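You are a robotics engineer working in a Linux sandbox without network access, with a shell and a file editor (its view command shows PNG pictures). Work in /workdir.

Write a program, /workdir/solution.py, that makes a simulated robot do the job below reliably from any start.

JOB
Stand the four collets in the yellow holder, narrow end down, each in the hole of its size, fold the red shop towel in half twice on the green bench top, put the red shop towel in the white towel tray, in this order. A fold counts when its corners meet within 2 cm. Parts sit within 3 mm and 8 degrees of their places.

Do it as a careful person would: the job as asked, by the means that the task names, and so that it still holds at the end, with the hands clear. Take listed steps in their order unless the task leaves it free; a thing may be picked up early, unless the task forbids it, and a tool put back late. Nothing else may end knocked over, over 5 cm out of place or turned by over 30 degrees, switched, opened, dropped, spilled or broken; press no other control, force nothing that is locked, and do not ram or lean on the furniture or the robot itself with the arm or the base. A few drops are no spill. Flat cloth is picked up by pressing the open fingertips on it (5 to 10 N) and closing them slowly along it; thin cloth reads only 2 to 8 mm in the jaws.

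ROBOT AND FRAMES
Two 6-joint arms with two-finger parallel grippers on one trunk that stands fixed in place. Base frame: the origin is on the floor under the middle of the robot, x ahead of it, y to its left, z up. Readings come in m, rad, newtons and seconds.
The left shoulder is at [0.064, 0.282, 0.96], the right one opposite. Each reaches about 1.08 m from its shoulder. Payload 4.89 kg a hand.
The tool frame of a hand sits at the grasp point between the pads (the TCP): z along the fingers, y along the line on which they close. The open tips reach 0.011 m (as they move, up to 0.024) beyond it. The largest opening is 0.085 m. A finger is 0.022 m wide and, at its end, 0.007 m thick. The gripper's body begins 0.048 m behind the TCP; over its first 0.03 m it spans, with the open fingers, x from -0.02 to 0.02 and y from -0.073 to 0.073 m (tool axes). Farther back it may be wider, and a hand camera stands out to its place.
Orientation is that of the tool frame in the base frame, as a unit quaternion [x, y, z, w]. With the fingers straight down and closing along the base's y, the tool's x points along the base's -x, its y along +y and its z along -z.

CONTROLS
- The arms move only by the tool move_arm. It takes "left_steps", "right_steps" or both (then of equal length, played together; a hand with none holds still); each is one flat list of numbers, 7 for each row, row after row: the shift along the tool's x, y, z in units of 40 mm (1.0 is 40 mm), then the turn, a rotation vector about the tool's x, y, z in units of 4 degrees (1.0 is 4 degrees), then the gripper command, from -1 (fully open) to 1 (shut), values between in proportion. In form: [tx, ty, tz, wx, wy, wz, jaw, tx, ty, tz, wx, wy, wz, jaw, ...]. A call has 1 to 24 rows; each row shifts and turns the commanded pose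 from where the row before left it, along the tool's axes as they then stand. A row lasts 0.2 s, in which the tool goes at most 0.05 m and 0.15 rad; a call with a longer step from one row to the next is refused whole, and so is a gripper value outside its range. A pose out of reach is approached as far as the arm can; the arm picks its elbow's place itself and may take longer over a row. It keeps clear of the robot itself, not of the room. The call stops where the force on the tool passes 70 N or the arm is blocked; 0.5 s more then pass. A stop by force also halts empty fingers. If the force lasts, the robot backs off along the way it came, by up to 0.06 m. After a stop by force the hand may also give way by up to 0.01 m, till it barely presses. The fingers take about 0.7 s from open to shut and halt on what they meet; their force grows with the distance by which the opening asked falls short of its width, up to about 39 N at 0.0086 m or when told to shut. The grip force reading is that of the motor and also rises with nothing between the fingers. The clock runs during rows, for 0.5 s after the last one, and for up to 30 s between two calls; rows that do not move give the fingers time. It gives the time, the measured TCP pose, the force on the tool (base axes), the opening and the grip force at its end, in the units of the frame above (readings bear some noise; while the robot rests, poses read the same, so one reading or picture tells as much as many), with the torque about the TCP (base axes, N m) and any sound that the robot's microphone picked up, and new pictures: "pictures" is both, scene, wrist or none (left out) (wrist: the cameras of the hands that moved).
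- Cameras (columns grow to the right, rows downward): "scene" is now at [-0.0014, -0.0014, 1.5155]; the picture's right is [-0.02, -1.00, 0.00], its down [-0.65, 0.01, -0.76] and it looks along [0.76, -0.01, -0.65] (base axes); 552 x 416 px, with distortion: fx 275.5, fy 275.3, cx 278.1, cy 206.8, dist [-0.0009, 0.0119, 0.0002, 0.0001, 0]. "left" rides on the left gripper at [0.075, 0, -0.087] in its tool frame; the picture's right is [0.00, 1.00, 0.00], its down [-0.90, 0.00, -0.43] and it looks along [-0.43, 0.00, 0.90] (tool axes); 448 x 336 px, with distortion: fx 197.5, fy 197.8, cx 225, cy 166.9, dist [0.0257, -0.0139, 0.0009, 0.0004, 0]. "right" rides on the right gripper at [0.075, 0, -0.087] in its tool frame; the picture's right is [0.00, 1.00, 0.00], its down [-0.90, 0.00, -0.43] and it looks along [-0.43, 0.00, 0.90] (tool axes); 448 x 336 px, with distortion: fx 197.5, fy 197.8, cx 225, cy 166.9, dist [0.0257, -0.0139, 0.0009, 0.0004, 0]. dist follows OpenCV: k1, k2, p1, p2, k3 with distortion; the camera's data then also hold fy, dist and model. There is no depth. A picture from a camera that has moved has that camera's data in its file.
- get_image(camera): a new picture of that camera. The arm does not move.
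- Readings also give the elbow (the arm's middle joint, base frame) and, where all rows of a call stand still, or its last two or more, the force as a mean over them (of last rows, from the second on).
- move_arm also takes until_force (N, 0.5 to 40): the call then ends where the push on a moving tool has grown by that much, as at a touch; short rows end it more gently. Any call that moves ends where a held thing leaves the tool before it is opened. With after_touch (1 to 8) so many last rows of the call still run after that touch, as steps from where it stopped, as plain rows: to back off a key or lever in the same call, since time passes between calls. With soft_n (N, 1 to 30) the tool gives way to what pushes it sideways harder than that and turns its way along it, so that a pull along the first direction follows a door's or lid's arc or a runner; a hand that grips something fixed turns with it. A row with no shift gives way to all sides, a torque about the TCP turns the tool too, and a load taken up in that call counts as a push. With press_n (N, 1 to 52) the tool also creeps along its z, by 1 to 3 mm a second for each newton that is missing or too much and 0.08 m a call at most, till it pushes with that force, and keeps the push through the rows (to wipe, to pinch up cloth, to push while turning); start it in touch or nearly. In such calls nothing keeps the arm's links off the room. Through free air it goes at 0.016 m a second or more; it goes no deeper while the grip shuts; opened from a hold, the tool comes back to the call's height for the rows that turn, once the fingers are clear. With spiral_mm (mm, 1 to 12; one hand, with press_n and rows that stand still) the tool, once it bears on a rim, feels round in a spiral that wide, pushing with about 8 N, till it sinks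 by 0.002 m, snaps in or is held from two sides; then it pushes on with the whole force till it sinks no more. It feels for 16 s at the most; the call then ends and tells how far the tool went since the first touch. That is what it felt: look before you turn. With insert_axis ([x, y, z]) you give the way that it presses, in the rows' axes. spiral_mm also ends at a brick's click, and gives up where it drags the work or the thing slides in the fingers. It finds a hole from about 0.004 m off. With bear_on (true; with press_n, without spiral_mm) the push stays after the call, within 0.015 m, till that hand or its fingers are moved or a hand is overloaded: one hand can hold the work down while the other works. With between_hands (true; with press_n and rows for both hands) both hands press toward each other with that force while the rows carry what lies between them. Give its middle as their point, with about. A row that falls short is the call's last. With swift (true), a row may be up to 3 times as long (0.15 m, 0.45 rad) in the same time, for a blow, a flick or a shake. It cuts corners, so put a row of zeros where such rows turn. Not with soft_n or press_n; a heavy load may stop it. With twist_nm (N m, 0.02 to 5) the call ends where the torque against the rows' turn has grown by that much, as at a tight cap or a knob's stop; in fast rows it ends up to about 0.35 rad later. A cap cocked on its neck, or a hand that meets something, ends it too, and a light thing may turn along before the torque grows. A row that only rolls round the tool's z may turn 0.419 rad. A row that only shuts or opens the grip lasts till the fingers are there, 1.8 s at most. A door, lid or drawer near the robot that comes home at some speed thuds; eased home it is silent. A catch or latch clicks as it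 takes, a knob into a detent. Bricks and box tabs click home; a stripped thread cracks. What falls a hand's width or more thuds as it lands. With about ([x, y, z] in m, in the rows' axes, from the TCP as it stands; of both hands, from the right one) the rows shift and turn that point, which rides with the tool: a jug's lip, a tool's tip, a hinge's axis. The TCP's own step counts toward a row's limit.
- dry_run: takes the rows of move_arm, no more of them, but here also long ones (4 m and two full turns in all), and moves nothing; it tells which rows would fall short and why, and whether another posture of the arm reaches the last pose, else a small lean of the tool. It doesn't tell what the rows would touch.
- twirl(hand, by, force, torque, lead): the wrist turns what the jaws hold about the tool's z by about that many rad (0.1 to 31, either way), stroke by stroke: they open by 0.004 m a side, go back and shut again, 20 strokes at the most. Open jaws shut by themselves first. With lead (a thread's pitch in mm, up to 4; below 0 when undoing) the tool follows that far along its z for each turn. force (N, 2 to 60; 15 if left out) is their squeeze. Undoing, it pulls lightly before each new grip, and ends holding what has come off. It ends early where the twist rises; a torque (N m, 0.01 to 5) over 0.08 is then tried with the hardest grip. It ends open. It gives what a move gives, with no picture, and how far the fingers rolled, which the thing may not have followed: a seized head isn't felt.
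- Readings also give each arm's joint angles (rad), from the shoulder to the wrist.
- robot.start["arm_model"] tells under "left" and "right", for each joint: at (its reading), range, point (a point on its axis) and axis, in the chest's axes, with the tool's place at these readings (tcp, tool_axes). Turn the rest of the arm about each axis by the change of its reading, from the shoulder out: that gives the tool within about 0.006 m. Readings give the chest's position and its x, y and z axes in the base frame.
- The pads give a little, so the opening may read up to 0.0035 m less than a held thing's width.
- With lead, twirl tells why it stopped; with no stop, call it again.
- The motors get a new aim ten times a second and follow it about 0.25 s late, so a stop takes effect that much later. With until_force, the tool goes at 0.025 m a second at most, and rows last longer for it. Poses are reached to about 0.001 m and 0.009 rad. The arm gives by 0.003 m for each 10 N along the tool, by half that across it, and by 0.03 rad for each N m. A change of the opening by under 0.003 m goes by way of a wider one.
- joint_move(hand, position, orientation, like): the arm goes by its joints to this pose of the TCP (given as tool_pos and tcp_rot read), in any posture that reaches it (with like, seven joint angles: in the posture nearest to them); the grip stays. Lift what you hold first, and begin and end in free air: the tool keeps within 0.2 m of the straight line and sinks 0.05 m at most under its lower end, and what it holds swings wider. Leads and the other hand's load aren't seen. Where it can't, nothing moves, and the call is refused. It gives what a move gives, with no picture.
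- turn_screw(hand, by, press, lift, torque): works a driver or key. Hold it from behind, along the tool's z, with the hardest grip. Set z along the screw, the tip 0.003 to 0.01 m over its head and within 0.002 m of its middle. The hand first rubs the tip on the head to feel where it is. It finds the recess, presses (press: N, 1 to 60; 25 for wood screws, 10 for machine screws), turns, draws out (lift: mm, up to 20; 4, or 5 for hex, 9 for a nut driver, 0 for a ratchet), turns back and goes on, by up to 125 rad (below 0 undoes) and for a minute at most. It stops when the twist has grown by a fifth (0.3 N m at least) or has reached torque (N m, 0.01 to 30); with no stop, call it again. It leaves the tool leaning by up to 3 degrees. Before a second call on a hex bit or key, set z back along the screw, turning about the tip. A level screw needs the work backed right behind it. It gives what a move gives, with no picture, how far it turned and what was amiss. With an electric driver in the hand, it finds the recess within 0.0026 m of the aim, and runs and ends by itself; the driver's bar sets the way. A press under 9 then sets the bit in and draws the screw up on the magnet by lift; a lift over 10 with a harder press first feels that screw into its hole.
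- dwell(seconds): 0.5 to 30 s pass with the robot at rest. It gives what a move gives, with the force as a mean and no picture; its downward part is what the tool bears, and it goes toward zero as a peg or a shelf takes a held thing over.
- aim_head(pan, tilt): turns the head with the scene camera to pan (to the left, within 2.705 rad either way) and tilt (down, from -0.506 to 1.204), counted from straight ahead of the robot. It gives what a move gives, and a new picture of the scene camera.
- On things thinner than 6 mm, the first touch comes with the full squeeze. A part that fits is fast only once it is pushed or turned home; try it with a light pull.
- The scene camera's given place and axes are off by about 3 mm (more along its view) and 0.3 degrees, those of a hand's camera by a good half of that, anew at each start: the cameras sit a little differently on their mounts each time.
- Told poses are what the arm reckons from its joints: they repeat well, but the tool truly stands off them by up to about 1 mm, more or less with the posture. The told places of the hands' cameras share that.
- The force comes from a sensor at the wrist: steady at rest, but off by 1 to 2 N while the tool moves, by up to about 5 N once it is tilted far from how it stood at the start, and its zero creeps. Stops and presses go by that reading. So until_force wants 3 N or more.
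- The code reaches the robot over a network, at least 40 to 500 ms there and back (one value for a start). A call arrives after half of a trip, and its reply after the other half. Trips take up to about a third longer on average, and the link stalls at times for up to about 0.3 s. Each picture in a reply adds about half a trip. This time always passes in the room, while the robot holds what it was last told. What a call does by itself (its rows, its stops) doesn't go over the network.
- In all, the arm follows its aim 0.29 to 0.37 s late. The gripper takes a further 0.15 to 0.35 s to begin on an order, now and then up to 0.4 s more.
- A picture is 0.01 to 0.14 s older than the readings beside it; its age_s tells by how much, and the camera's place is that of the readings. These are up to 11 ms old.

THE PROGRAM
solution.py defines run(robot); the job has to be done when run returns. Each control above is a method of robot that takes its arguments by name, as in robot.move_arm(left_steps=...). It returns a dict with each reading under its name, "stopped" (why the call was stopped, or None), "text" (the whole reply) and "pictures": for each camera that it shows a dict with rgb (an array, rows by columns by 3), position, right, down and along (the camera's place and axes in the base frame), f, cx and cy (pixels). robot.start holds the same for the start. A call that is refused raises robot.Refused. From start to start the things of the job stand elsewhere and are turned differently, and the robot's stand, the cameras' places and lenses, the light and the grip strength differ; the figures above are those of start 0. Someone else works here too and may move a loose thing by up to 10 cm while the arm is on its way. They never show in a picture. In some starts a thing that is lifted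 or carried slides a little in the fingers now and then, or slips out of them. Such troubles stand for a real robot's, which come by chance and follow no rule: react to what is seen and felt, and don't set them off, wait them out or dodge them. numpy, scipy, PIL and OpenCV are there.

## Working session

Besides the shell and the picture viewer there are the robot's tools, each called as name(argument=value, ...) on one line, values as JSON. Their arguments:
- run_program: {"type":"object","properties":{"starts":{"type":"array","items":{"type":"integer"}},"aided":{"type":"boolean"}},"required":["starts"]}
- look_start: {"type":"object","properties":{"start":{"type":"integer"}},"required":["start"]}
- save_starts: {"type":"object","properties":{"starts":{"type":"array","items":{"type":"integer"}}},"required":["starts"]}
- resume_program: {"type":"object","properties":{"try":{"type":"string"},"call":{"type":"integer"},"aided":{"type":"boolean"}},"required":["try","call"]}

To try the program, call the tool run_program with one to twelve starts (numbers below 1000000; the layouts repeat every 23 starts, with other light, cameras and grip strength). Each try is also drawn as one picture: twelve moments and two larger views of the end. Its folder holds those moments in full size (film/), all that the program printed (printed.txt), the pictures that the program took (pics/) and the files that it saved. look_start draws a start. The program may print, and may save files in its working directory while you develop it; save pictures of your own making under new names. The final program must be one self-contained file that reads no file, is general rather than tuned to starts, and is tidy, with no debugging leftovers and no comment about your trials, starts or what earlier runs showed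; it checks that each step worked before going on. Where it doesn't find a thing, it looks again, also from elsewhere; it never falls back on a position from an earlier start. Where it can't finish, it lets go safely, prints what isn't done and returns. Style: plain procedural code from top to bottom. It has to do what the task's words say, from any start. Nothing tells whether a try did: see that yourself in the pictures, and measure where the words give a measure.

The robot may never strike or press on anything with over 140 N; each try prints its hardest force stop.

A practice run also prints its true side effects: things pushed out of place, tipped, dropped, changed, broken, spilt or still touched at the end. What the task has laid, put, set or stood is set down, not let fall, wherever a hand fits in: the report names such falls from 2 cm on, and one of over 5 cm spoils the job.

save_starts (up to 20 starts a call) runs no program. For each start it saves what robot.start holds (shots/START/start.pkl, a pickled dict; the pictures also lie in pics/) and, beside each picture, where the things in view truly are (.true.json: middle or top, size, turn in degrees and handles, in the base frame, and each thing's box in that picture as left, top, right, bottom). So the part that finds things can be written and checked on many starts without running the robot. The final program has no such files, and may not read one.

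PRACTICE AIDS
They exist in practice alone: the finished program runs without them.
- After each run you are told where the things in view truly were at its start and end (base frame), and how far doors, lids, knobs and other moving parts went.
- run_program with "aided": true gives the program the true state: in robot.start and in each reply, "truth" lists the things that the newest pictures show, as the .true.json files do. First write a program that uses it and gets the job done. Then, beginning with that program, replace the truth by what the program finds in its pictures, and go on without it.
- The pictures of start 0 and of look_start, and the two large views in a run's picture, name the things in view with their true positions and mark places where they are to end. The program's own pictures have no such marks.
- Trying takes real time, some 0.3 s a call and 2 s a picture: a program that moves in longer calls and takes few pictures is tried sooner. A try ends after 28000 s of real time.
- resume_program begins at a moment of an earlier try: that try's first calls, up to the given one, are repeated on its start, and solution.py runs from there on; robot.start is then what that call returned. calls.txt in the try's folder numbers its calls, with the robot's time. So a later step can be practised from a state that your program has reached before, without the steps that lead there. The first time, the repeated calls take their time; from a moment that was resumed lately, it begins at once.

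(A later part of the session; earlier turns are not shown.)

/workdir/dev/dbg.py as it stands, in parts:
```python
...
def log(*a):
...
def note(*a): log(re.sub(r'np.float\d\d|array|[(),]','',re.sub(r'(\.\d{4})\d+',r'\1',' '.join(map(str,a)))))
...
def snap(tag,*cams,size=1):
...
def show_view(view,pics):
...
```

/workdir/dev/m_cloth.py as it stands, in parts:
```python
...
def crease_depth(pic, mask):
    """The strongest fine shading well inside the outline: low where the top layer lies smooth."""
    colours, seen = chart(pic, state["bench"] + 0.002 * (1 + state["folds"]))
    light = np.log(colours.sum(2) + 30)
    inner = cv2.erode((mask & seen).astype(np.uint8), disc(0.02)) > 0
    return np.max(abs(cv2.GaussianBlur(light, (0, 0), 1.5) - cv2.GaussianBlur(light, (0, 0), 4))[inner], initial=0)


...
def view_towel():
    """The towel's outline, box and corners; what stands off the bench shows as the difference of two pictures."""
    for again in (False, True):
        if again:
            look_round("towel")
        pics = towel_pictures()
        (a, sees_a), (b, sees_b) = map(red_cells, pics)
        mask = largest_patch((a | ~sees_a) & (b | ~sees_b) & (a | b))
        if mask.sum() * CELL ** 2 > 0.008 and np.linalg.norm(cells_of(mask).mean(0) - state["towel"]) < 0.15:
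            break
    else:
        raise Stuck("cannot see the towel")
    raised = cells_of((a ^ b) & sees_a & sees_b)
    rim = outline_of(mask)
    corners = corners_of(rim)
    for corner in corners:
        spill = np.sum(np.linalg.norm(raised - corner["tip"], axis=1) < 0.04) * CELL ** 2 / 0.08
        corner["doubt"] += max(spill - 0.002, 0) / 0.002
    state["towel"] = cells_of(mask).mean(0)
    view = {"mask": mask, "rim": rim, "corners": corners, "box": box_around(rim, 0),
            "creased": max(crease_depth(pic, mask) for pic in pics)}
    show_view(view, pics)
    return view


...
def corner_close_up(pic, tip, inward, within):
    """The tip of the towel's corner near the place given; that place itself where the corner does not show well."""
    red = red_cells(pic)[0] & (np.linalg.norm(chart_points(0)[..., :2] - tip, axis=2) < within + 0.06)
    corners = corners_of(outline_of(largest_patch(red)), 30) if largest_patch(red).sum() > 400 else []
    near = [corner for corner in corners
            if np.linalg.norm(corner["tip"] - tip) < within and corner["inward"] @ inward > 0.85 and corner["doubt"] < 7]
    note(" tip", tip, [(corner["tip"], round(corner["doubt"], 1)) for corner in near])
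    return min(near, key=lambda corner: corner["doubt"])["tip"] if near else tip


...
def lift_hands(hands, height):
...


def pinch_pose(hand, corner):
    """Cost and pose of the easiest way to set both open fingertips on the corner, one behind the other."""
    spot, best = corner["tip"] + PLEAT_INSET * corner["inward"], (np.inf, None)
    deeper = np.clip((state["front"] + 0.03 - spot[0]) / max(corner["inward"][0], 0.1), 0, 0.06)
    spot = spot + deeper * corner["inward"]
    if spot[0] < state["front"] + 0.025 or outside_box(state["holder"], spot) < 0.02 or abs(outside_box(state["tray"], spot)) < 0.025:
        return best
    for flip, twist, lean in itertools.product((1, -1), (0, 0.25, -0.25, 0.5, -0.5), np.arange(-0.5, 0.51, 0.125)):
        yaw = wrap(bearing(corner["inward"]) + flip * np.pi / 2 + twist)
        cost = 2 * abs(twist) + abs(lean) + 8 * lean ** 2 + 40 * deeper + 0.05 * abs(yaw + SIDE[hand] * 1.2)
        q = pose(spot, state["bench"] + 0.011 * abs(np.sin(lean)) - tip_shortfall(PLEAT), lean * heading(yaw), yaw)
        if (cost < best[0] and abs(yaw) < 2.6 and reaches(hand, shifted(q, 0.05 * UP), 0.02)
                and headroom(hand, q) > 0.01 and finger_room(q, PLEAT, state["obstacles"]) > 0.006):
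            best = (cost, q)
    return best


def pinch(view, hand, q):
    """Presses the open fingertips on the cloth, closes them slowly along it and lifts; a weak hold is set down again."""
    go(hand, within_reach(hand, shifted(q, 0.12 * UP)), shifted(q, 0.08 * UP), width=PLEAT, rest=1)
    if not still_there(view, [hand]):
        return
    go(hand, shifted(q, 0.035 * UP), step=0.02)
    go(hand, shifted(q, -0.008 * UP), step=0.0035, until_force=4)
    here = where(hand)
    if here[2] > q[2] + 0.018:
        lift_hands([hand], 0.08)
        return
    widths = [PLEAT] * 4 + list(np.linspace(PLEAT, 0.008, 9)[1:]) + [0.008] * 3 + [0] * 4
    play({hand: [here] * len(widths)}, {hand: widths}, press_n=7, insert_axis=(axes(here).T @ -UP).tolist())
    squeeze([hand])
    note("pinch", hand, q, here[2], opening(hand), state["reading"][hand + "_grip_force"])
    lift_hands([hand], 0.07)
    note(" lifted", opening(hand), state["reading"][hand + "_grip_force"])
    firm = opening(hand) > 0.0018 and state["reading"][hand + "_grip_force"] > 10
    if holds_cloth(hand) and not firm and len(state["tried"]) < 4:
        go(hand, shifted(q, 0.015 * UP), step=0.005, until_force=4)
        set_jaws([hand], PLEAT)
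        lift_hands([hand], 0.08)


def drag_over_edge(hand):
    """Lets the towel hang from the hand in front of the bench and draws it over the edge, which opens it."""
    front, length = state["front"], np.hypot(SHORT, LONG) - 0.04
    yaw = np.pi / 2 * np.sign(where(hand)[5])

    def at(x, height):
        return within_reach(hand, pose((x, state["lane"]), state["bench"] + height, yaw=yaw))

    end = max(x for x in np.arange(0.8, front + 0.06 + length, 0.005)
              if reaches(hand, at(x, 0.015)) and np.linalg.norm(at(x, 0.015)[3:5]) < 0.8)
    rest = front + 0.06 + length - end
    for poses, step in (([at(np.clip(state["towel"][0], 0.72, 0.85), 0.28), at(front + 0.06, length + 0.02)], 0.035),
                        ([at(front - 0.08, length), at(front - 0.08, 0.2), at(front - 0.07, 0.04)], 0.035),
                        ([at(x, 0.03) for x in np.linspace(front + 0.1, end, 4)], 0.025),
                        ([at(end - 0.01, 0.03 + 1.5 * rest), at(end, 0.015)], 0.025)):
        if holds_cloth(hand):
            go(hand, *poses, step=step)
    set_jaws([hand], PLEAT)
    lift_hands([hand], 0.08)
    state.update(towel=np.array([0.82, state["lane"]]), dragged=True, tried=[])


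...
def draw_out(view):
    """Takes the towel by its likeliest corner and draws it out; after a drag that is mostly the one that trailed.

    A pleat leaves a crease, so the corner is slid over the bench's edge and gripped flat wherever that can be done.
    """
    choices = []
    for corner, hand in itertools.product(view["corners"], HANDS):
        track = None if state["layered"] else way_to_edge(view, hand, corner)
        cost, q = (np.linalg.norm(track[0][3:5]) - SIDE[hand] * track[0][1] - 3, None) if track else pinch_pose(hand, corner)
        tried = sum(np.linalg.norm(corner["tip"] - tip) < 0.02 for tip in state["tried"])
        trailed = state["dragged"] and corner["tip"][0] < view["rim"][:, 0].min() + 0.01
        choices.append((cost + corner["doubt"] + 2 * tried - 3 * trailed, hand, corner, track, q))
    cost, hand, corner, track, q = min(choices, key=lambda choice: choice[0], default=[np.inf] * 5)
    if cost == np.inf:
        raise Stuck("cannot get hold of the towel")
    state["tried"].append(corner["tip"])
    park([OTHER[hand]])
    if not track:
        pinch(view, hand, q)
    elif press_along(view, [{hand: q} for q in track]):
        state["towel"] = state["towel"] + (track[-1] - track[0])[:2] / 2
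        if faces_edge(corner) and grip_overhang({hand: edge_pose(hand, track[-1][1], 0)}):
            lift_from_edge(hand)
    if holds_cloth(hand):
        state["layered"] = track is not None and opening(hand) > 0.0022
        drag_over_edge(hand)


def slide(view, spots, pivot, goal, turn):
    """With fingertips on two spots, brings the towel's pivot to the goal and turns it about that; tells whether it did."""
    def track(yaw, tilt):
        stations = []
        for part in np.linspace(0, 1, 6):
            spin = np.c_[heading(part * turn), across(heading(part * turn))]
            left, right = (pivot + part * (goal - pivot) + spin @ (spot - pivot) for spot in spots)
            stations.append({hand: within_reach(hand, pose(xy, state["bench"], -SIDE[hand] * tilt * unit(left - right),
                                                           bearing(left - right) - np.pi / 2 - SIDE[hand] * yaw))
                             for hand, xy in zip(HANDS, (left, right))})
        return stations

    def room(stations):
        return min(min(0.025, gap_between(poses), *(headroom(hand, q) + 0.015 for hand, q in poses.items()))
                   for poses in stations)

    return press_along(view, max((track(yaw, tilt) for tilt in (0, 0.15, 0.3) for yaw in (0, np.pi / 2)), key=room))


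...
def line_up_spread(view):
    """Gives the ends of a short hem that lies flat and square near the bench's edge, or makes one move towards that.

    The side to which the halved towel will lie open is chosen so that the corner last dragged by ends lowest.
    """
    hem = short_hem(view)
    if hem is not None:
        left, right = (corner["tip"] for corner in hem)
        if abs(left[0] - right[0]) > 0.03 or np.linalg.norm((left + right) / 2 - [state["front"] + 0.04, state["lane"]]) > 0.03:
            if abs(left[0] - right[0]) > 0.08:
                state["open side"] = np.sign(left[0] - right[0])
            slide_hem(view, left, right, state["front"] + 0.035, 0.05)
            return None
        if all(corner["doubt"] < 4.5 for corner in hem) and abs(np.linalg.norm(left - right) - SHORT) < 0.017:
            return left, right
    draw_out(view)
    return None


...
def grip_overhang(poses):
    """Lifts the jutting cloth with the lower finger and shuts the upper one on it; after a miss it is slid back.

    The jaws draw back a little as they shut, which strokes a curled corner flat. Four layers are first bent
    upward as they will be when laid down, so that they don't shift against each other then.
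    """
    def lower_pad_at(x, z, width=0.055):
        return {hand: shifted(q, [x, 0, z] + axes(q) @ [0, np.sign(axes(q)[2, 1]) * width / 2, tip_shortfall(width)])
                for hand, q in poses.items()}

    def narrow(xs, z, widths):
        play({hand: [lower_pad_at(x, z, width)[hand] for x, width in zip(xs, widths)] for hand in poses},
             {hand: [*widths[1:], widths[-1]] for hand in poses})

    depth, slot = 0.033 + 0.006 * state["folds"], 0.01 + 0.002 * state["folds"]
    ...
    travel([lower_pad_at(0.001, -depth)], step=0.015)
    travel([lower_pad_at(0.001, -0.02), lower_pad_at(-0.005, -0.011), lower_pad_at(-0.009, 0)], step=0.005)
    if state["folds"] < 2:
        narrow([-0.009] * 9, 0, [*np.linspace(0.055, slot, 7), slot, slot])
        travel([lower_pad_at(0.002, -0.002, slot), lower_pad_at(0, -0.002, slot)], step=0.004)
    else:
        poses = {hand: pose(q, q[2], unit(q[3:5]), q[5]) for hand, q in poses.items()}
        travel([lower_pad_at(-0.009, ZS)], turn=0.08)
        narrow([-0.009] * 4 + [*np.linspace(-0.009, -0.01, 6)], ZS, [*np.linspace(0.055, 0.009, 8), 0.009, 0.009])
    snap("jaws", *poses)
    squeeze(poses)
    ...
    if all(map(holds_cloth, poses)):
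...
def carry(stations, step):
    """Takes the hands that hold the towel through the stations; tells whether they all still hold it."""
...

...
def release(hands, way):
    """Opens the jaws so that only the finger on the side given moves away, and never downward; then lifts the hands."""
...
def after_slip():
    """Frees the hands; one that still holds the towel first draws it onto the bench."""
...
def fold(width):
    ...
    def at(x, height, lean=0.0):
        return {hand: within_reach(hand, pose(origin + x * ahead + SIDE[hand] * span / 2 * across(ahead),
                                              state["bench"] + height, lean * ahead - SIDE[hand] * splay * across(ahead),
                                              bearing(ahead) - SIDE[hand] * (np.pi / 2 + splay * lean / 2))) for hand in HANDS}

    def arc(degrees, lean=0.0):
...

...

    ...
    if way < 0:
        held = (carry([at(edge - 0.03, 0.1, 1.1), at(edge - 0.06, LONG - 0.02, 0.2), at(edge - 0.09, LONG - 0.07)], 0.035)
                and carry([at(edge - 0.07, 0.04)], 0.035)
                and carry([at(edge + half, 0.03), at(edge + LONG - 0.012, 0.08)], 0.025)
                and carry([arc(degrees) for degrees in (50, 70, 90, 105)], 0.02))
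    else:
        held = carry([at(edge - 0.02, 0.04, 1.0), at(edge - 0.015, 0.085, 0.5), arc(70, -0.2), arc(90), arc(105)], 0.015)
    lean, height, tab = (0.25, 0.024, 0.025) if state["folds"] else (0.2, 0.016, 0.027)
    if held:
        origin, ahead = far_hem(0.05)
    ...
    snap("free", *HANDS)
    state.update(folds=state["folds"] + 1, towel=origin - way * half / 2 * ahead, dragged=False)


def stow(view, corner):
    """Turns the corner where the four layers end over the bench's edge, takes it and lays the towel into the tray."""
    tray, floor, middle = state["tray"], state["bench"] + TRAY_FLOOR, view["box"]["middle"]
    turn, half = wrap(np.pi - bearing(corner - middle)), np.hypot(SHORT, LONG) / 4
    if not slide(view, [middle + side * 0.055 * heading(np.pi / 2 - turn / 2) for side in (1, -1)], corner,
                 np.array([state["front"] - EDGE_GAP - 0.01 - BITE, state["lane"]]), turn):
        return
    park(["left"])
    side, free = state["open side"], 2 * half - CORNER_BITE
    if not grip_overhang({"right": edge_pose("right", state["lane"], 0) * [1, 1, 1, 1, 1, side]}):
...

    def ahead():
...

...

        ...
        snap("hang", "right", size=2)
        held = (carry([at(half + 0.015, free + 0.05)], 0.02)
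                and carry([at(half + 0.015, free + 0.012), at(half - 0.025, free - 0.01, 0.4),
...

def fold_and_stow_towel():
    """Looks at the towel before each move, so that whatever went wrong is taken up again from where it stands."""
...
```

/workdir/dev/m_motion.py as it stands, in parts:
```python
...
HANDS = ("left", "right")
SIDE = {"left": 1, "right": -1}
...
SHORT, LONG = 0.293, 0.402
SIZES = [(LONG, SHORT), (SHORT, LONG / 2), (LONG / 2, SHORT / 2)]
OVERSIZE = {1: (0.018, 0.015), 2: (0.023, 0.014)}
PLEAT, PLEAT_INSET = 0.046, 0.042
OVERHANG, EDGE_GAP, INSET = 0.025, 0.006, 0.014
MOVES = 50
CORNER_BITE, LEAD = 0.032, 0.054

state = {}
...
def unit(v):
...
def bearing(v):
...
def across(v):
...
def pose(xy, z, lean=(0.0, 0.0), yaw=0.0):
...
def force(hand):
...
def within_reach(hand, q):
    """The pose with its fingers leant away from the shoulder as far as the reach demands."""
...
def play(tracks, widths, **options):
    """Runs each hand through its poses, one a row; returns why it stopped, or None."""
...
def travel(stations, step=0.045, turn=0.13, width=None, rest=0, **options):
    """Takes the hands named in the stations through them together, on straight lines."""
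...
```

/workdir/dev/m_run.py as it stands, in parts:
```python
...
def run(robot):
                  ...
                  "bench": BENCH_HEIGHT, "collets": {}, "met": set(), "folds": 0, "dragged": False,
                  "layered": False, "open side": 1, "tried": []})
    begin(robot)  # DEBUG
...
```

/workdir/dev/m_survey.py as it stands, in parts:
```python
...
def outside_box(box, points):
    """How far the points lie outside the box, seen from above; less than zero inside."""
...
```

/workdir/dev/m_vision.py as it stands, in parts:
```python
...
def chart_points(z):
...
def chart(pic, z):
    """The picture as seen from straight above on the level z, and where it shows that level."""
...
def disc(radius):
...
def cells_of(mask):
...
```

View /workdir/v/b.png

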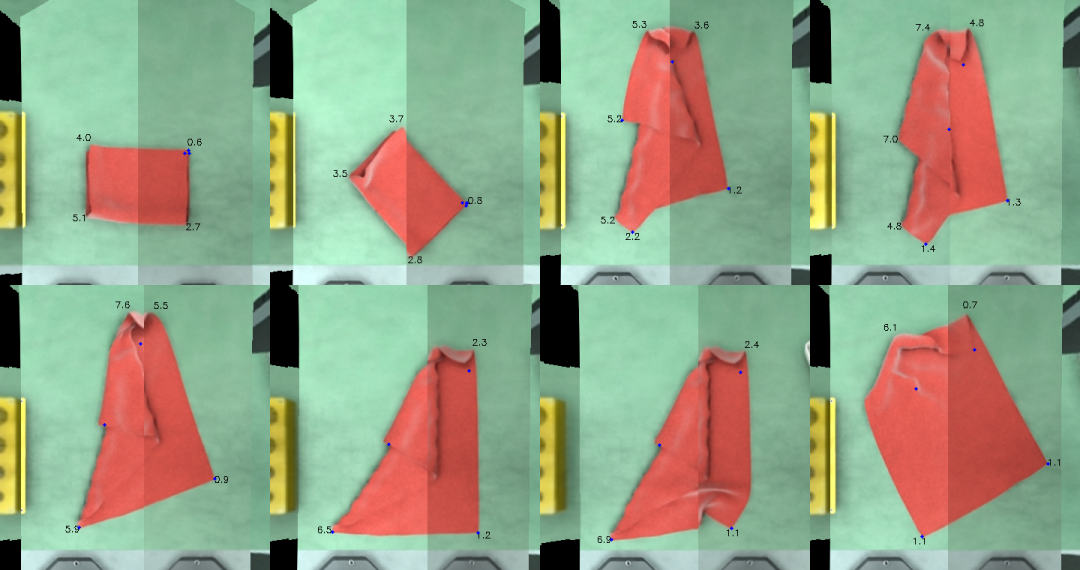

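```bash
cd /workdir && python3 - <<'E'
p='dev/m_cloth.py'; s=open(p).read()
def rep(a,b):
    global s
    assert s.count(a)==1,(a,s.count(a)); s=s.replace(a,b)
rep('''    """The strongest fine shading well inside the outline: low where the top layer lies smooth."""
    colours, seen = chart(pic, state["bench"] + 0.002 * (1 + state["folds"]))
    light = np.log(colours.sum(2) + 30)
    inner = cv2.erode((mask & seen).astype(np.uint8), disc(0.02)) > 0
''','''    """The strongest fine shading behind the corners that were just laid down: low where they lie smooth."""
    colours, seen = chart(pic, state["bench"] + 0.002 * (1 + state["folds"]))
    light = np.log(colours.sum(2) + 30)
    inner = cv2.erode((mask & seen).astype(np.uint8), disc(0.02)) > 0
    inner &= np.any([cells_near(xy, 0.08) for xy in state["laid"]], 0)
''')
rep('''    state["towel"] = cells_of(mask).mean(0)
    view = {''','''    view = {''')
rep('''    show_view(view, pics)
''','''    state.update(towel=cells_of(mask).mean(0), laid=[])
    show_view(view, pics)
''')
rep('''(np.linalg.norm(chart_points(0)[..., :2] - tip, axis=2) < within + 0.06)''','''cells_near(tip, within + 0.06)''')
rep('''    near = [corner for corner in corners
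            if np.linalg.norm(corner["tip"] - tip) < within and corner["inward"] @ inward > 0.85 and corner["doubt"] < 7]
''','''    near = [corner for corner in corners if np.linalg.norm(corner["tip"] - tip) < within
            and corner["inward"] @ inward > 0.85 and corner["doubt"] < 7]
''')
rep('''    if spot[0] < state["front"] + 0.025 or outside_box(state["holder"], spot) < 0.02 or abs(outside_box(state["tray"], spot)) < 0.025:
''','''    if (spot[0] < state["front"] + 0.025 or outside_box(state["holder"], spot) < 0.02
            or abs(outside_box(state["tray"], spot)) < 0.025):
''')
rep('''"""Presses the open fingertips on the cloth, closes them slowly along it and lifts; a weak hold is set down again."""''','''"""Presses the open fingertips on the cloth, closes them slowly along it and lifts; a weak hold is given up."""''')
rep('''    for poses, step in (([at(np.clip(state["towel"][0], 0.72, 0.85), 0.28), at(front + 0.06, length + 0.02)], 0.035),
''','''    for poses, step in (([at(np.clip(state["towel"][0], 0.72, 0.85), 0.28), at(front + 0.06, length + 0.02)], 0.035),
''')
rep('''        cost, q = (np.linalg.norm(track[0][3:5]) - SIDE[hand] * track[0][1] - 3, None) if track else pinch_pose(hand, corner)
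''','''        if track:
            cost, q = np.linalg.norm(track[0][3:5]) - SIDE[hand] * track[0][1] - 3, None
        else:
            cost, q = pinch_pose(hand, corner)
''')
rep('''"""With fingertips on two spots, brings the towel's pivot to the goal and turns it about that; tells whether it did."""''','''"""With fingertips on two spots, brings the towel's pivot to the goal and turns it; tells whether it did."""''')
rep('''            stations.append({hand: within_reach(hand, pose(xy, state["bench"], -SIDE[hand] * tilt * unit(left - right),
                                                           bearing(left - right) - np.pi / 2 - SIDE[hand] * yaw))
''','''            line = unit(left - right)
            stations.append({hand: within_reach(hand, pose(xy, state["bench"], -SIDE[hand] * tilt * line,
                                                           bearing(line) - np.pi / 2 - SIDE[hand] * yaw))
''')
rep('''        if abs(left[0] - right[0]) > 0.03 or np.linalg.norm((left + right) / 2 - [state["front"] + 0.04, state["lane"]]) > 0.03:
            if abs(left[0] - right[0]) > 0.08:
                state["open side"] = np.sign(left[0] - right[0])
''','''        askew = left[0] - right[0]
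        if abs(askew) > 0.03 or np.linalg.norm((left + right) / 2 - [state["front"] + 0.04, state["lane"]]) > 0.03:
            if abs(askew) > 0.08:
                state["open side"] = np.sign(askew)
''')
rep('''    The jaws draw back a little as they shut, which strokes a curled corner flat. Four layers are first bent
    upward as they will be when laid down, so that they don't shift against each other then.
''','''    The finger draws back as it rises, which strokes a drooping corner straight. Four layers are first bent
    upward as they will be when laid down, so that they don't shift against each other then.
''')
rep('''        travel([lower_pad_at(-0.009, ZS)], turn=0.08)
        narrow([-0.009] * 4 + [*np.linspace(-0.009, -0.01, 6)], ZS, [*np.linspace(0.055, 0.009, 8), 0.009, 0.009])
''','''        travel([lower_pad_at(-STROKE, 0.003)], turn=0.08)
        narrow(0.003, 0.009)
''')
rep('''        narrow([-0.009] * 9, 0, [*np.linspace(0.055, slot, 7), slot, slot])
''','''        narrow(0, slot)
''')
rep('''lower_pad_at(-0.009, 0)], step=0.005)''','''lower_pad_at(-STROKE, 0)], step=0.005)''')
rep('''    def narrow(xs, z, widths):
        play({hand: [lower_pad_at(x, z, width)[hand] for x, width in zip(xs, widths)] for hand in poses},
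             {hand: [*widths[1:], widths[-1]] for hand in poses})
''','''    def narrow(z, to):
        widths = [*np.linspace(0.055, to, 7), to, to]
        play({hand: [lower_pad_at(-STROKE, z, width)[hand] for width in widths] for hand in poses},
             {hand: [*widths[1:], to] for hand in poses})
''')
rep('''        return {hand: within_reach(hand, pose(origin + x * ahead + SIDE[hand] * span / 2 * across(ahead),
                                              state["bench"] + height, lean * ahead - SIDE[hand] * splay * across(ahead),
                                              bearing(ahead) - SIDE[hand] * (np.pi / 2 + splay * lean / 2))) for hand in HANDS}
''','''        return {hand: within_reach(hand, pose(origin + x * ahead + side * span / 2 * across(ahead),
                                              state["bench"] + height, lean * ahead - side * splay * across(ahead),
                                              bearing(ahead) - side * (np.pi / 2 + splay * lean / 2)))
                for hand, side in SIDE.items()}
''')
rep('''        held = (carry([at(edge - 0.03, 0.1, 1.1), at(edge - 0.06, LONG - 0.02, 0.2), at(edge - 0.09, LONG - 0.07)], 0.035)
''','''        held = (carry([at(edge - 0.03, 0.1, 1.1), at(edge - 0.06, LONG - 0.02, 0.2),
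                       at(edge - 0.09, LONG - 0.07)], 0.035)
''')
rep('''        held = carry([at(edge - 0.02, 0.04, 1.0), at(edge - 0.015, 0.085, 0.5), arc(70, -0.2), arc(90), arc(105)], 0.015)
''','''        held = carry([at(edge - 0.02, 0.04, 1.0), at(edge - 0.015, 0.085, 0.5),
                      arc(70, -0.2), arc(90), arc(105)], 0.015)
''')
rep('''    state.update(folds=state["folds"] + 1, towel=origin - way * half / 2 * ahead, dragged=False)
''','''    state.update(folds=state["folds"] + 1, towel=origin - way * half / 2 * ahead, dragged=False,
                 laid=[q[:2] for q in at(0, 0).values()])
''')
rep('''np.array([state["front"] - EDGE_GAP - 0.01 - BITE, state["lane"]])''','''np.array([state["front"] - EDGE_GAP - STROKE - STACK_BITE, state["lane"]])''')
rep('''2 * half - CORNER_BITE''','''2 * half - STACK_BITE''')
a=s.index('        held = (carry([at(half + 0.015, free + 0.05)]'); b=s.index('def fold_and_stow_towel')
s=s[:a]+'''        held = (carry([at(half + 0.02, free + 0.045)], 0.02)
                and carry([at(half + 0.02, free + 0.008), at(half - 0.02, free - 0.014, 0.4),
                           at(half + 0.006 - 0.65 * free, 0.5 * free, 0.7)], 0.01)
                and carry([at(half + 0.017 - free, 0.045, 0.8), at(half + 0.011 - free, 0.02, 0.7)], 0.008))
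    if not held:
        after_slip()
        return
    note(" forces", force("right"))
    snap("down", "right", size=2)
    release(["right"], -ahead())
    snap("half", "right", size=2)
    travel([at(0.035 - half, 0.07, 0), at(0.035 - half, 0.03, 0)], width=0.01, step=0.015)
    travel([at(0.035 - half, -0.002, 0)], step=0.003, until_force=3)
    lift_hands(["right"], 0.07)
    snap("free", "right", size=2)
    state.update(towel=tray["middle"], laid=[tray["middle"] - half * ahead()])


'''+s[b:]
rep('''    """Turns the corner where the four layers end over the bench's edge, takes it and lays the towel into the tray."""
''','''    """Takes the towel by the corner where its four layers end, lays it into the tray and pats that corner flat."""
''')
open(p,'w').write(s)

p='dev/m_motion.py'; s=open(p).read()
rep("OVERSIZE = {1: (0.018, 0.015), 2: (0.023, 0.014)}","OVERSIZE = {1: (0.016, 0.0128), 2: (0.0205, 0.014)}")
rep("OVERHANG, EDGE_GAP, INSET = 0.025, 0.006, 0.014\nMOVES = 50\nCORNER_BITE, LEAD = 0.032, 0.054","OVERHANG, EDGE_GAP, STROKE, INSET = 0.025, 0.006, 0.009, 0.014\nCORNER_BITE, STACK_BITE, LEAD = 0.032, 0.025, 0.054\nMOVES = 50")
open(p,'w').write(s)
p='dev/m_run.py'; s=open(p).read()
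rep('"tried": []}','"tried": [], "laid": []}')
open(p,'w').write(s)
E
cat dev/m_vision.py dev/m_parts.py dev/m_outline.py
```

```text
# ---------------------------------------------------------------- pictures

def project(pic, points):
    rel = np.asarray(points, float) - pic["position"]
    depth = np.maximum(rel @ pic["along"], 1e-3)
    x, y = rel @ pic["right"] / depth, rel @ pic["down"] / depth
    k1, k2, p1, p2, k3 = pic["dist"]
    r2 = np.minimum(x * x + y * y, 2.6)
    gain = 1 + r2 * (k1 + r2 * (k2 + r2 * k3))
    u = x * gain + 2 * p1 * x * y + p2 * (r2 + 2 * x * x)
    v = y * gain + p1 * (r2 + 2 * y * y) + 2 * p2 * x * y
    pixels = np.stack([pic["cx"] + pic["f"] * u, pic["cy"] + pic["fy"] * v], -1)
    return np.where((x * x + y * y < 9)[..., None], pixels, -1000.0)


def rays(pic, pixels):
    lens = np.array([[pic["f"], 0, pic["cx"]], [0, pic["fy"], pic["cy"]], [0, 0, 1]])
    flat = cv2.undistortPoints(np.asarray(pixels, float).reshape(-1, 1, 2), lens, np.asarray(pic["dist"], float))
    return flat[:, 0] @ np.array([pic["right"], pic["down"]]) + pic["along"]


def on_plane(pic, pixels, z):
    ways = rays(pic, pixels)
    return (pic["position"] + ways * ((z - pic["position"][2]) / np.minimum(ways[:, 2:], -1e-3)))[:, :2]


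def sample(pic, points, image=None):
    """What the picture (or an image of its size) shows at a 2-d array of points in the room."""
    image = pic["rgb"] if image is None else image
    return cv2.remap(np.asarray(image, np.float32), project(pic, points).astype(np.float32), None, cv2.INTER_LINEAR)


def past_fingers(pic):
    """The pixels that the fingers leave free in the picture of a hand's camera; all pixels in the head's."""
    free = np.ones(pic["rgb"].shape[:2], np.uint8)
    if "opening" in pic:
        outline = FINGER_SHUT + (FINGER_OPEN - FINGER_SHUT) * pic["opening"] / OPEN
        for side in (1, -1):
            cv2.fillPoly(free, [(outline * [side, 1] * pic["f"] + [pic["cx"], pic["cy"]]).astype(np.int32)], 0)
    return free


def chart_points(z):
    rows, cols = np.mgrid[:CHART_SHAPE[0], :CHART_SHAPE[1]]
    return np.dstack([CHART_CORNER[0] - rows * CELL, CHART_CORNER[1] - cols * CELL, np.full(rows.shape, z)])


def to_cells(xy):
    return ((CHART_CORNER - np.asarray(xy)[..., :2]) / CELL)[..., ::-1]


def from_cells(cells):
    return CHART_CORNER - np.asarray(cells, float)[..., ::-1] * CELL


def chart(pic, z):
    """The picture as seen from straight above on the level z, and where it shows that level."""
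    pixels = project(pic, chart_points(z)).astype(np.float32)
    both = cv2.remap(np.dstack([pic["rgb"], past_fingers(pic)]).astype(np.float32), pixels, None, cv2.INTER_LINEAR)
    return both[..., :3], both[..., 3] > 0.99


def shares(rgb):
    rgb = np.asarray(rgb, np.float32)
    return np.moveaxis(rgb / (rgb.sum(-1, keepdims=True) + 20), -1, 0)


def is_red(rgb):
    r, g, b = shares(rgb)
    return (r - g > 0.065) & (g - b < 0.04 + 0.3 * (r - g))


def is_yellow(rgb):
    r, g, b = shares(rgb)
    return (b < 0.72 * g) & (r > 0.88 * g) & (r < 1.4 * g) & (g > 0.3)


def is_green(rgb):
    r, g, b = shares(rgb)
    return (g - r > 0.025) & (g - b > 0.01) & (2 * g - r - b > 0.09)


def bare_cells(pic, z):
    """Where a hand's camera sees the bench through the level z; the fingers mirror its green, but darkly."""
    colours, seen = chart(pic, z)
    green = is_green(pic["rgb"])
    plain = np.percentile(pic["rgb"][green][:, 1], 80) if green.any() else 255
    return is_green(colours) & seen & (colours[..., 1] > 0.6 * plain)


def disc(radius):
    size = 2 * int(round(radius / CELL)) + 1
    return cv2.getStructuringElement(cv2.MORPH_ELLIPSE, (size, size))


def largest_patch(mask):
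    labels, count = ndimage.label(mask)
    if count == 0:
        return np.zeros(mask.shape, bool)
    return ndimage.binary_fill_holes(labels == 1 + np.argmax(np.bincount(labels.ravel())[1:]))


def cells_of(mask):
    return from_cells(np.argwhere(mask)[:, ::-1])



# ---------------------------------------------------------------- seeing collets and holder

def lattice(half, step):
    marks = np.arange(-half, half + step / 2, step)
    return np.array([[x, y, 0] for x in marks for y in marks])


def rim_steps(pic, image, centres, radius):
    """For each centre, how much brighter the image is just outside a level circle than inside, all round."""
    soft = np.clip(np.linalg.norm(centres[0] - pic["position"]) / pic["f"], 0.001, 0.002)
    outer, inner = (sample(pic, centres[:, None] + (radius + side) * ALL_ROUND, image) for side in (soft, -soft))
    return outer - inner


def whiteness(pic):
    if "whiteness" not in pic:
        pic["whiteness"] = np.log(pic["rgb"].min(2) + np.float32(25))
    return pic["whiteness"]


def fit_face(pic, kind, top, half=0.003, bright=True):
    """Score and place of the best match, near the top given, of a collet's dark bore and its bright face."""
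    image = whiteness(pic)
    for grid in (lattice(half, 0.001), lattice(0.001, 0.0002)):
        bore = rim_steps(pic, image, top + grid, COLLETS[kind]["bore"] / 2)
        face = -rim_steps(pic, image, top + grid, COLLETS[kind]["face"] / 2)
        inside, outside = (steps.mean(1) - 0.7 * steps.std(1) for steps in (bore, face))
        scores = np.minimum(inside + outside, 5 * np.minimum(inside, outside)) if bright else inside
        top = top + grid[np.argmax(scores)]
    return scores.max(), top


def bore_near(pic, kind, top, half):
    """Where the collet's bore is, or None. Right under the hand its face mirrors the hand and is not bright."""
    score, found = fit_face(pic, kind, top, half, bright=False)
    face = found + (COLLETS[kind]["bore"] + COLLETS[kind]["face"]) / 4 * ALL_ROUND
    yellow = is_yellow(sample(pic, face[None])).mean()
    note(" bore", kind, float(score), found - top, yellow)
    return found if score > 0.33 and yellow < 0.4 else None


def standing_collets(pic):
    """Score, kind and top of each collet that the picture shows upright on the bench."""
    image = whiteness(pic)
    pits = np.max([cv2.GaussianBlur(image, (0, 0), 1.6 * s) - cv2.GaussianBlur(image, (0, 0), s)
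                   for s in (1.2, 2, 3.2, 5, 8)], 0) * past_fingers(pic)
    spots = np.argwhere((pits == ndimage.maximum_filter(pits, 9)) & (pits > 0.05))
    found = []
    for row, col in sorted(spots, key=lambda spot: -pits[tuple(spot)])[:25]:
        fits = []
        for kind, collet in COLLETS.items():
            z = state["bench"] + collet["length"]
            score, top = fit_face(pic, kind, np.r_[on_plane(pic, [col, row], z)[0], z])
            fits.append((score, kind, top))
        found.append(max(fits, key=lambda fit: fit[0]))
    return sorted([fit for fit in found if fit[0] > 0.25], key=lambda fit: -fit[0])


def holes_in(pic, centres):
    """Middle and radius of the holder's four round holes among the places given, the smallest first."""
    image, radii = np.log(pic["rgb"].sum(2) + 60.0), np.arange(0.008, 0.021, 0.0005)
    scores = np.array([np.percentile(rim_steps(pic, image, centres, radius), 20, 1) for radius in radii])
    holes = []
    for _ in COLLETS:
        size, index = np.unravel_index(np.argmax(scores), scores.shape)
        if scores[size, index] < 0.02:
            return None
        near = centres[index] + lattice(0.0014, 0.0002)
        fine = radii[size] + np.arange(-4, 5) * 0.0002
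        fits = np.array([np.sqrt(np.maximum(rim_steps(pic, image, near, radius), 0)).mean(1) for radius in fine])
        best = np.unravel_index(np.argmax(fits), fits.shape)
        holes.append(np.r_[near[best[1]], fine[best[0]]])
        scores[:, np.linalg.norm(centres - centres[index], axis=1) < 0.025] = 0
    return np.array(sorted(holes, key=lambda hole: hole[3]))


def steel_share(pic):
    """From 0 to 1, how near each pixel's hue is to plain grey, judged against the bench's green."""
    rgb = cv2.GaussianBlur(pic["rgb"].astype(np.float32), (0, 0), 0.7) + 8
    tint = np.log(rgb[..., ::2] / rgb[..., 1:2])
    grey = np.median(tint[is_green(rgb)], 0) + [0.24, 0.18]
    return np.clip(1.5 - np.linalg.norm(tint - grey, axis=2) / 0.18, 0, 1).astype(np.float32)


def collet_skin(kind):
    """Points and area-sized normals over a collet whose wide end points along z."""
    radius, length, face = (COLLETS[kind][key] * part for key, part in (("width", 0.5), ("length", 1), ("face", 0.5)))
    narrow = radius - 0.1 * length
    corners = [(0, 0), (narrow, 0), (radius, 0.68), (radius, 0.76), (radius, 0.84), (face, 1), (0, 1)]
    rings = np.vstack([np.linspace(a, b, count, endpoint=False)
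                       for a, b, count in zip(corners, corners[1:], (3, 7, 1, 1, 2, 3))] + corners[-1:])
    rings = (rings - [0, 0.5]) * [1, length]
    middles, steps = (rings[1:] + rings[:-1]) / 2, np.diff(rings, axis=0)
    ways = heading(np.arange(20) * np.pi / 10).T
    points = np.array([[*(r * way), z] for r, z in middles for way in ways])
    normals = np.array([[*(r * dz * way), -r * dr] for (r, _), (dr, dz) in zip(middles, steps) for way in ways])
    return points, normals * np.pi / 10 / (2 * radius * length)


def fit_collet(pics, kind, start):
    """Score, middle and axis (towards the wide end) of a collet in any attitude, from several pictures."""
    points, normals = collet_skin(kind)
    groove = abs(points[:, 2] / COLLETS[kind]["length"] - 0.22) < 0.01
    bore = np.linalg.norm(points[:, :2], axis=1) < COLLETS[kind]["bore"] / 2
    lines = [cv2.morphologyEx(whiteness(pic), cv2.MORPH_BLACKHAT, np.ones((5, 5))) for pic in pics]
    layers = [np.dstack([steel_share(pic), cv2.GaussianBlur(dark, (0, 0), 0.8)]) for pic, dark in zip(pics, lines)]

    def placed(values):
        return start + 0.01 * values[:3], Rotation.from_euler("yz", values[3:]).as_matrix()

    def misfit(values):
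        middle, rot = placed(values)
        there, out, total = middle + points @ rot.T, normals @ rot.T, 0
        for pic, layer in zip(pics, layers):
            sight = unit(pic["position"] - middle)
            shown = np.maximum(out @ sight, 0)
            skyward = np.clip(0.5 + 3 * (2 * shown * out[:, 2] / (out * out).sum(1) - sight[2]), 0, 1)
            steel, dark = sample(pic, there[None], layer)[0].T
            total += (shown * ~bore) @ (skyward * (steel - skyward / 2))
            total += 4 * shown[groove] @ (2 * dark - np.roll(dark, 20) - np.roll(dark, -20))[groove]
        return -total / len(pics)

    def refined(values, calls):
        simplex = values + 0.3 * np.vstack([np.zeros(5), np.eye(5)])
        return optimize.minimize(misfit, values, method="Nelder-Mead", options={"initial_simplex": simplex, "maxfev": calls})

    rough = [refined(np.array([0, 0, 0, tilt, turn]), 50) for tilt in (0.6, 1.5, 2.4) for turn in np.arange(8) * np.pi / 4]
    best = min((refined(fit.x, 200) for fit in sorted(rough, key=lambda fit: fit.fun)[:6]), key=lambda fit: fit.fun)
    middle, rot = placed(best.x)
    return -best.fun, middle, rot[:, 2]


def steel_spots(pic):
    """Places on the bench where the picture shows steel that is none of the known collets, the largest first."""
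    points = chart_points(state["bench"] + 0.025)
    steel = sample(pic, points, steel_share(pic) * past_fingers(pic)) > 0.6
    steel &= state["top"] & (points[..., 0] > state["front"] + 0.02) & (outside_box(state["tray"], points) > 0.02)
    steel &= outside_box(state["holder"], points) < 0.36
    labels, _ = ndimage.label(cv2.morphologyEx(ndimage.binary_fill_holes(steel).astype(np.uint8), cv2.MORPH_OPEN, disc(0.003)))
    areas = np.bincount(labels.ravel()) * CELL ** 2
    spots = [points[labels == k].mean(0) for k in np.argsort(-areas) if 0.0001 < areas[k] < 0.004]
    return [spot for spot in spots if all(
        np.linalg.norm(np.cross(middle + 0.4 * COLLETS[kind]["length"] * abs(axis[2]) * UP - spot, unit(spot - pic["position"])))
        > 0.5 * COLLETS[kind]["width"] for kind, (middle, axis) in state["collets"].items())]

# ---------------------------------------------------------------- the towel's outline

def outline_of(mask):
    """The patch's rim, anticlockwise from above, as points one millimetre apart."""
    fine = cv2.resize(cv2.GaussianBlur(mask.astype(np.float32), (0, 0), 0.7), None, fx=3, fy=3) > 0.42
    rim = max(cv2.findContours(fine.astype(np.uint8), cv2.RETR_EXTERNAL, cv2.CHAIN_APPROX_NONE)[0], key=len)
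    rim = ndimage.gaussian_filter1d(from_cells((rim[:, 0] - 1) / 3), 2, axis=0, mode="wrap")
    if cv2.contourArea(rim.astype(np.float32), oriented=True) < 0:
        rim = rim[::-1]
    run = np.r_[0, np.cumsum(np.linalg.norm(np.diff(rim, axis=0), axis=1))]
    marks = np.arange(0, run[-1], 0.001)
    return np.stack([np.interp(marks, run, rim[:, k]) for k in (0, 1)], -1)


def line_through(points):
    """Middle, direction (first to last) and scatter of the best line through the points."""
    middle = points.mean(0)
    _, spread, ways = np.linalg.svd(points - middle, full_matrices=False)
    return middle, ways[0] * np.sign(ways[0] @ (points[-1] - points[0])), spread[1] / np.sqrt(len(points))


def corner_at(rim, index, arm=45):
    (a, u, rough_a), (b, v, rough_b) = (line_through(rim.take(index + way * np.arange(6, arm), 0, mode="wrap"))
                                         for way in (1, -1))
    inward = unit(u + v)
    near = rim.take(index + np.arange(-12, 13), 0, mode="wrap")
    meet = a + u * (across(v) @ (b - a)) / (across(v) @ u + 1e-9)
    blunt = np.min((near - meet) @ inward)
    return {"index": index, "tip": meet + inward * (blunt - 0.002), "inward": inward, "blunt": abs(blunt),
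            "angle": np.arccos(np.clip(u @ v, -1, 1)), "rough": rough_a + rough_b}


def corners_of(rim, arm=45):
    """The sharp outward bends of the rim, each with a doubt that is low for a flat square corner."""
    ahead, behind = np.roll(rim, -25, 0) - rim, np.roll(rim, 25, 0) - rim
    angle = np.arctan2(ahead[:, 0] * behind[:, 1] - ahead[:, 1] * behind[:, 0], (ahead * behind).sum(1)) % (2 * np.pi)
    peaks = np.flatnonzero((angle == ndimage.minimum_filter1d(angle, 51, mode="wrap")) & (angle < 2.5))
    found = [corner_at(rim, index, arm) for index in peaks]
    for corner in found:
        corner["doubt"] = (abs(corner["angle"] - np.pi / 2) / 0.2 + corner["rough"] / 0.001
                           + max(corner["blunt"] - 0.002, 0) / 0.003)
    return [corner for corner in found if np.linalg.norm(corner["tip"] - rim[corner["index"]]) < 0.02]
```

```bash
cd /workdir && cat dev/m_collets.py
```

```text
# ---------------------------------------------------------------- step 1: the collets
# A collet's place is its middle and its axis, which points to the wide end. A hold on it is the
# slant of the fingers against that axis, the point on the axis that they cross, and how far past it they reach.

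def upright(kind, top):
    return top - COLLETS[kind]["length"] / 2 * UP, UP


def seat_top(kind):
    return np.r_[state["holes"][kind][:2], state["bench"] + HOLE_FLOOR + COLLETS[kind]["length"]]


def is_seated(pic, kind):
    top = bore_near(pic, kind, seat_top(kind), 0.005)
    return top is not None and np.linalg.norm(top - seat_top(kind)) < 0.003


def standing_top(pics, kind, spot):
    """The top of such a collet standing near the spot, at the height on which the pictures agree, or None."""
    level = state["bench"] + COLLETS[kind]["length"]
    bores = [bore_near(pic, kind, np.r_[spot[:2], level], 0.025) for pic in pics]
    if any(bore is None for bore in bores):
        return None
    tops = min((np.array([np.r_[on_plane(pic, project(pic, bore), z)[0], z] for pic, bore in zip(pics, bores)])
                for z in level + np.arange(0, 0.03, 0.002)), key=lambda tops: tops.std(0).sum())
    return tops.mean(0) if tops.std(0).sum() < 0.003 else None


def inspect_spot(kinds, spot):
    """Looks at the spot from three sides and notes which of the collets is there and how it lies."""
    pics = []
    for yaw in (-2.1, 0, 2.1):
        go("left", eye_pose("left", spot, 0.1, yaw), width=OPEN, rest=1)
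        pics.append(picture("left"))
    for kind in kinds:
        top = standing_top(pics, kind, spot)
        if top is not None:
            state["collets"][kind] = upright(kind, top)
            return
    fits = {kind: fit_collet(pics, kind, spot - 0.005 * UP) for kind in kinds}
    kind = max(kinds, key=lambda kind: fits[kind][0] * COLLETS[kind]["width"] * COLLETS[kind]["length"])
    note(" fit", kind, float(fits[kind][0]), fits)
    if fits[kind][0] > 0.18:
        state["collets"][kind] = fits[kind][1:]


def search_collets(kinds):
    """Sweeps the left hand's camera over the bench round the holder until the collets named are seen."""
    known = state["collets"]
    for offset in itertools.product((0.03, 0.18, -0.1), (0.14, -0.02, 0.28, -0.16, -0.3)):
        q = eye_pose("left", state["holder"]["middle"] + offset, 0.2, -np.pi / 2)
        if not reaches("left", q):
            continue
        go("left", q, width=OPEN, rest=1)
        pic = picture("left")
        for _, kind, top in standing_collets(pic):
            if kind in kinds and kind not in known and outside_box(state["holder"], top) > -0.003:
                known[kind] = upright(kind, top)
        for spot in steel_spots(pic)[:3]:
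            strayed = [kind for kind in COLLETS if kind in state["met"] and kind not in known]
            if strayed:
                inspect_spot(strayed, spot)
        state["met"] |= set(known)
        if all(kind in known for kind in kinds):
            return True
    state["met"] |= set(kinds)
    return False


def droop(axis, yaw):
    """The lean that fingers have at this yaw when they point along a collet towards its narrow end."""
    return bearing([axis[2], -axis[:2] @ heading(yaw)])


def holding(place, yaw, hold):
    (middle, axis), (slant, point, past) = place, hold
    q = pose(middle, middle[2], wrap(slant + droop(axis, yaw)) * heading(yaw), yaw)
    return shifted(q, point * axis + past * axes(q)[:, 2])


def grip_cost(q, width):
    lean = np.linalg.norm(q[3:5])
    if lean > 1.3 or not reaches("left", shifted(q, 0.07 * UP)) or not reaches("left", q) or headroom("left", q) < 0.003:
        return np.inf
    return 200 * max(0.012 - finger_room(q, width, state["obstacles"]), 0) + lean + lean ** 2 + 0.1 * abs(q[5])


def ways_to_pick(kind):
    """Cost, yaw and hold of each way to take the collet as it lies, the best first."""
    (middle, axis), length = state["collets"][kind], COLLETS[kind]["length"]
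    point = 0.25 * length * (axis[2] > -0.8)
    yaws = YAWS if abs(axis[2]) > 0.95 else [np.clip(bearing(way * axis), -2.75, 2.75) for way in (1, -1)]
    ways = []
    for yaw, lean in itertools.product(yaws, np.arange(-11, 9) * 0.1):
        if axis[2] > 0.95:
            room = 0.75 * length + HOLE_FLOOR - HOLDER_HEIGHT - 0.0025
        else:
            room = middle[2] + point * axis[2] - state["bench"] - 0.001
        past = min((room - 0.011 * abs(np.sin(lean))) / np.cos(lean), 0.013)
        hold = (lean - droop(axis, yaw), point, past)
        cost = grip_cost(holding((middle, axis), yaw, hold), COLLETS[kind]["width"] + 0.016)
        if past > 0.002 and cost < np.inf:
            ways.append((cost, yaw, hold))
    return sorted(ways)


def best_way_to_set(kind, place, hold):
    poses = [holding(place, yaw, hold) for yaw in YAWS]
    return min(((grip_cost(q, COLLETS[kind]["width"] + 0.008), q) for q in poses), key=lambda way: way[0])


def holds_collet(kind):
    return 0.7 < opening("left") / COLLETS[kind]["width"] < 1.12


def release_collet(kind):
    set_jaws(["left"], COLLETS[kind]["width"] + 0.008, rest=2)
    q = where("left")
    back = shifted(q, -0.025 * axes(q)[:, 2] + 0.005 * UP)
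    go("left", back, step=0.015)
    go("left", pose(back, max(back[2] + 0.04, state["bench"] + 0.09), back[3:5], back[5]), width=OPEN, rest=1)


def pick_collet(kind, yaw, hold):
    """Grips the collet, a standing one after two close looks; tells whether it is held."""
    (middle, axis), collet = state["collets"][kind], COLLETS[kind]
    stands = abs(axis[2]) > 0.95
    q = holding((middle, axis), yaw, hold)
    go("left", shifted(q, 0.075 * UP), width=OPEN, rest=1)
    if stands:
        top = bore_near(picture("left"), kind, middle + collet["length"] / 2 * UP, 0.012)
        if top is None:
            return False
        q = holding((upright(kind, top)[0], axis), yaw, hold)
    go("left", shifted(q, 0.032 * UP), step=0.015, width=collet["width"] + 0.016, rest=1)
    if not stands or bore_near(picture("left"), kind, top, 0.003) is not None:
        go("left", q, step=0.005, until_force=5)
        if where("left")[2] - q[2] < hold[2] + 0.002:
            set_jaws(["left"], collet["width"] + 0.002)
            squeeze(["left"])
            note(" grip", opening("left"), state["reading"]["left_grip_force"], force("left"))
            if holds_collet(kind):
                return True
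    release_collet(kind)
    return False


def carry_collet(kind, q, above):
    """Takes the held collet low and round the others to so far above the pose; tells whether it is still held."""
    here = where("left")
    lift = HOLDER_HEIGHT + 0.008
    others = np.array([[*middle[:2], 0.55 * COLLETS[other]["length"]] for other, (middle, _) in state["collets"].items()
                       if other != kind] + [[*hole[:2], 0] for other, hole in state["holes"].items() if other != kind])
    routes = []
    for via in (here[:2] + q[:2]) / 2 + lattice(0.2, 0.02)[:, :2]:
        path = np.vstack([np.linspace(here[:2], via, 30), np.linspace(via, q[:2], 30)])
        gaps = np.linalg.norm(path[:, None] - others[:, :2], axis=2) - others[:, 2] - COLLETS[kind]["width"] / 2
        tight = (gaps.min(0) < np.minimum(0.012, gaps[[0, -1]].min(0) - 0.001)).any() or via[0] < state["front"] + 0.04
        routes.append((np.linalg.norm(np.diff(path, axis=0), axis=1).sum() + tight, tight, tuple(via)))
    _, tight, via = min(routes)
    if tight or np.linalg.norm(q[3:5]) > 0.7:
        lift += 0.032
    level = max(here[2] + lift, q[2] + above)
    middle = pose(via, level, ((here + q) / 2)[3:5], (here[5] + q[5]) / 2)
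    go("left", shifted(here, (level - here[2]) * UP), within_reach("left", middle), shifted(q, (level - q[2]) * UP),
       shifted(q, above * UP), step=0.02, rest=1)
    return holds_collet(kind) and np.linalg.norm(where("left")[:2] - q[:2]) < 0.003


def seat_collet(kind):
    """Takes the upright collet and lowers it into its hole; gives its new place where that is known."""
    ways = ways_to_pick(kind)
    if not ways:
        raise Stuck(f"cannot reach the {kind} collet")
    _, yaw, hold = ways[0]
    note("pick", kind, state["collets"][kind][0], ways[0])
    if not pick_collet(kind, yaw, hold):
        return None
    if opening("left") < 0.91 * COLLETS[kind]["width"]:
        release_collet(kind)
        return state["collets"][kind][0], -UP
    seat = upright(kind, seat_top(kind))
    _, q = best_way_to_set(kind, seat, hold)
    arrived = carry_collet(kind, q, HOLDER_HEIGHT - HOLE_FLOOR + 0.008)
    if arrived:
        go("left", shifted(q, -0.006 * UP), step=0.003, until_force=5)
        note(" down", where("left") - q, force("left"), opening("left"))
        if where("left")[2] > q[2] + 0.008 and holds_collet(kind):
            go("left", where("left"), rest=2, press_n=8, spiral_mm=6, insert_axis=(axes(q).T @ -UP).tolist())
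            note(" spiral", where("left") - q, force("left"))
    release_collet(kind)
    return seat if arrived and is_seated(picture("left"), kind) else None


def right_collet(kind):
    """Stands a fallen collet up on a bare part of the bench; one that is upside down is first laid on its side."""
    spots = cells_of(cv2.erode(state["bare"].astype(np.uint8), disc(0.07)))[::40]
    room = np.linalg.norm(spots[:, None] - state["obstacles"][:, :2], axis=2).min(1)
    spot = spots[np.argmin(np.linalg.norm(spots - state["holder"]["middle"] - [0, 0.2], axis=1) - 3 * np.minimum(room, 0.12))]
    skin, _ = collet_skin(kind)
    plans = []
    for (cost, yaw, hold), tilt, turn in itertools.product(ways_to_pick(kind)[:200], (0, 1.45, -1.45, 2.1, -2.1), YAWS[::2]):
        rot = Rotation.from_euler("yz", [tilt, turn]).as_matrix()
        place = (np.r_[spot, state["bench"] - (skin @ rot[2]).min()], rot[:, 2])
        q = holding(place, turn, hold)
        plans.append((cost + grip_cost(q, COLLETS[kind]["width"] + 0.008) + 4 * min(abs(tilt), 1.5), yaw, hold, tuple(q)))
    cost, yaw, hold, q = min(plans, default=[np.inf] * 4)
    note("right", kind, state["collets"][kind], cost, yaw, hold, np.array(q))
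    if cost == np.inf:
        raise Stuck(f"cannot get hold of the fallen {kind} collet")
    if pick_collet(kind, yaw, hold):
        if carry_collet(kind, np.array(q), 0.02):
            go("left", shifted(np.array(q), -0.008 * UP), step=0.003, until_force=4)
        release_collet(kind)


def unseated_collets():
    """Looks down on the holder; gives the collets that are not in their holes, and forgets their places."""
    go("left", eye_pose("left", state["holder"]["middle"], 0.12, -np.pi / 2), width=OPEN, rest=1)
    pic = picture("left")
    missing = [kind for kind in COLLETS if not is_seated(pic, kind)]
    for kind in missing:
        del state["collets"][kind]
    return missing


def seat_collets(waiting):
    known = state["collets"]
    for _ in range(24):
        if not waiting:
            note_obstacles()
            return
        kind = waiting[0]
        if kind not in known and not search_collets([kind]):
            raise Stuck(f"cannot find the {kind} collet")
        note_obstacles(but=kind)
        place = seat_collet(kind) if known[kind][1][2] > 0.95 else right_collet(kind)
        del known[kind]
        if place is not None:
            known[kind] = place
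            if place[1][2] > 0:
                waiting.remove(kind)
        waiting = waiting or unseated_collets()
    raise Stuck("the collets do not stay in their holes")


def stand_collets():
    search_collets(COLLETS)
    seat_collets(list(COLLETS))
```

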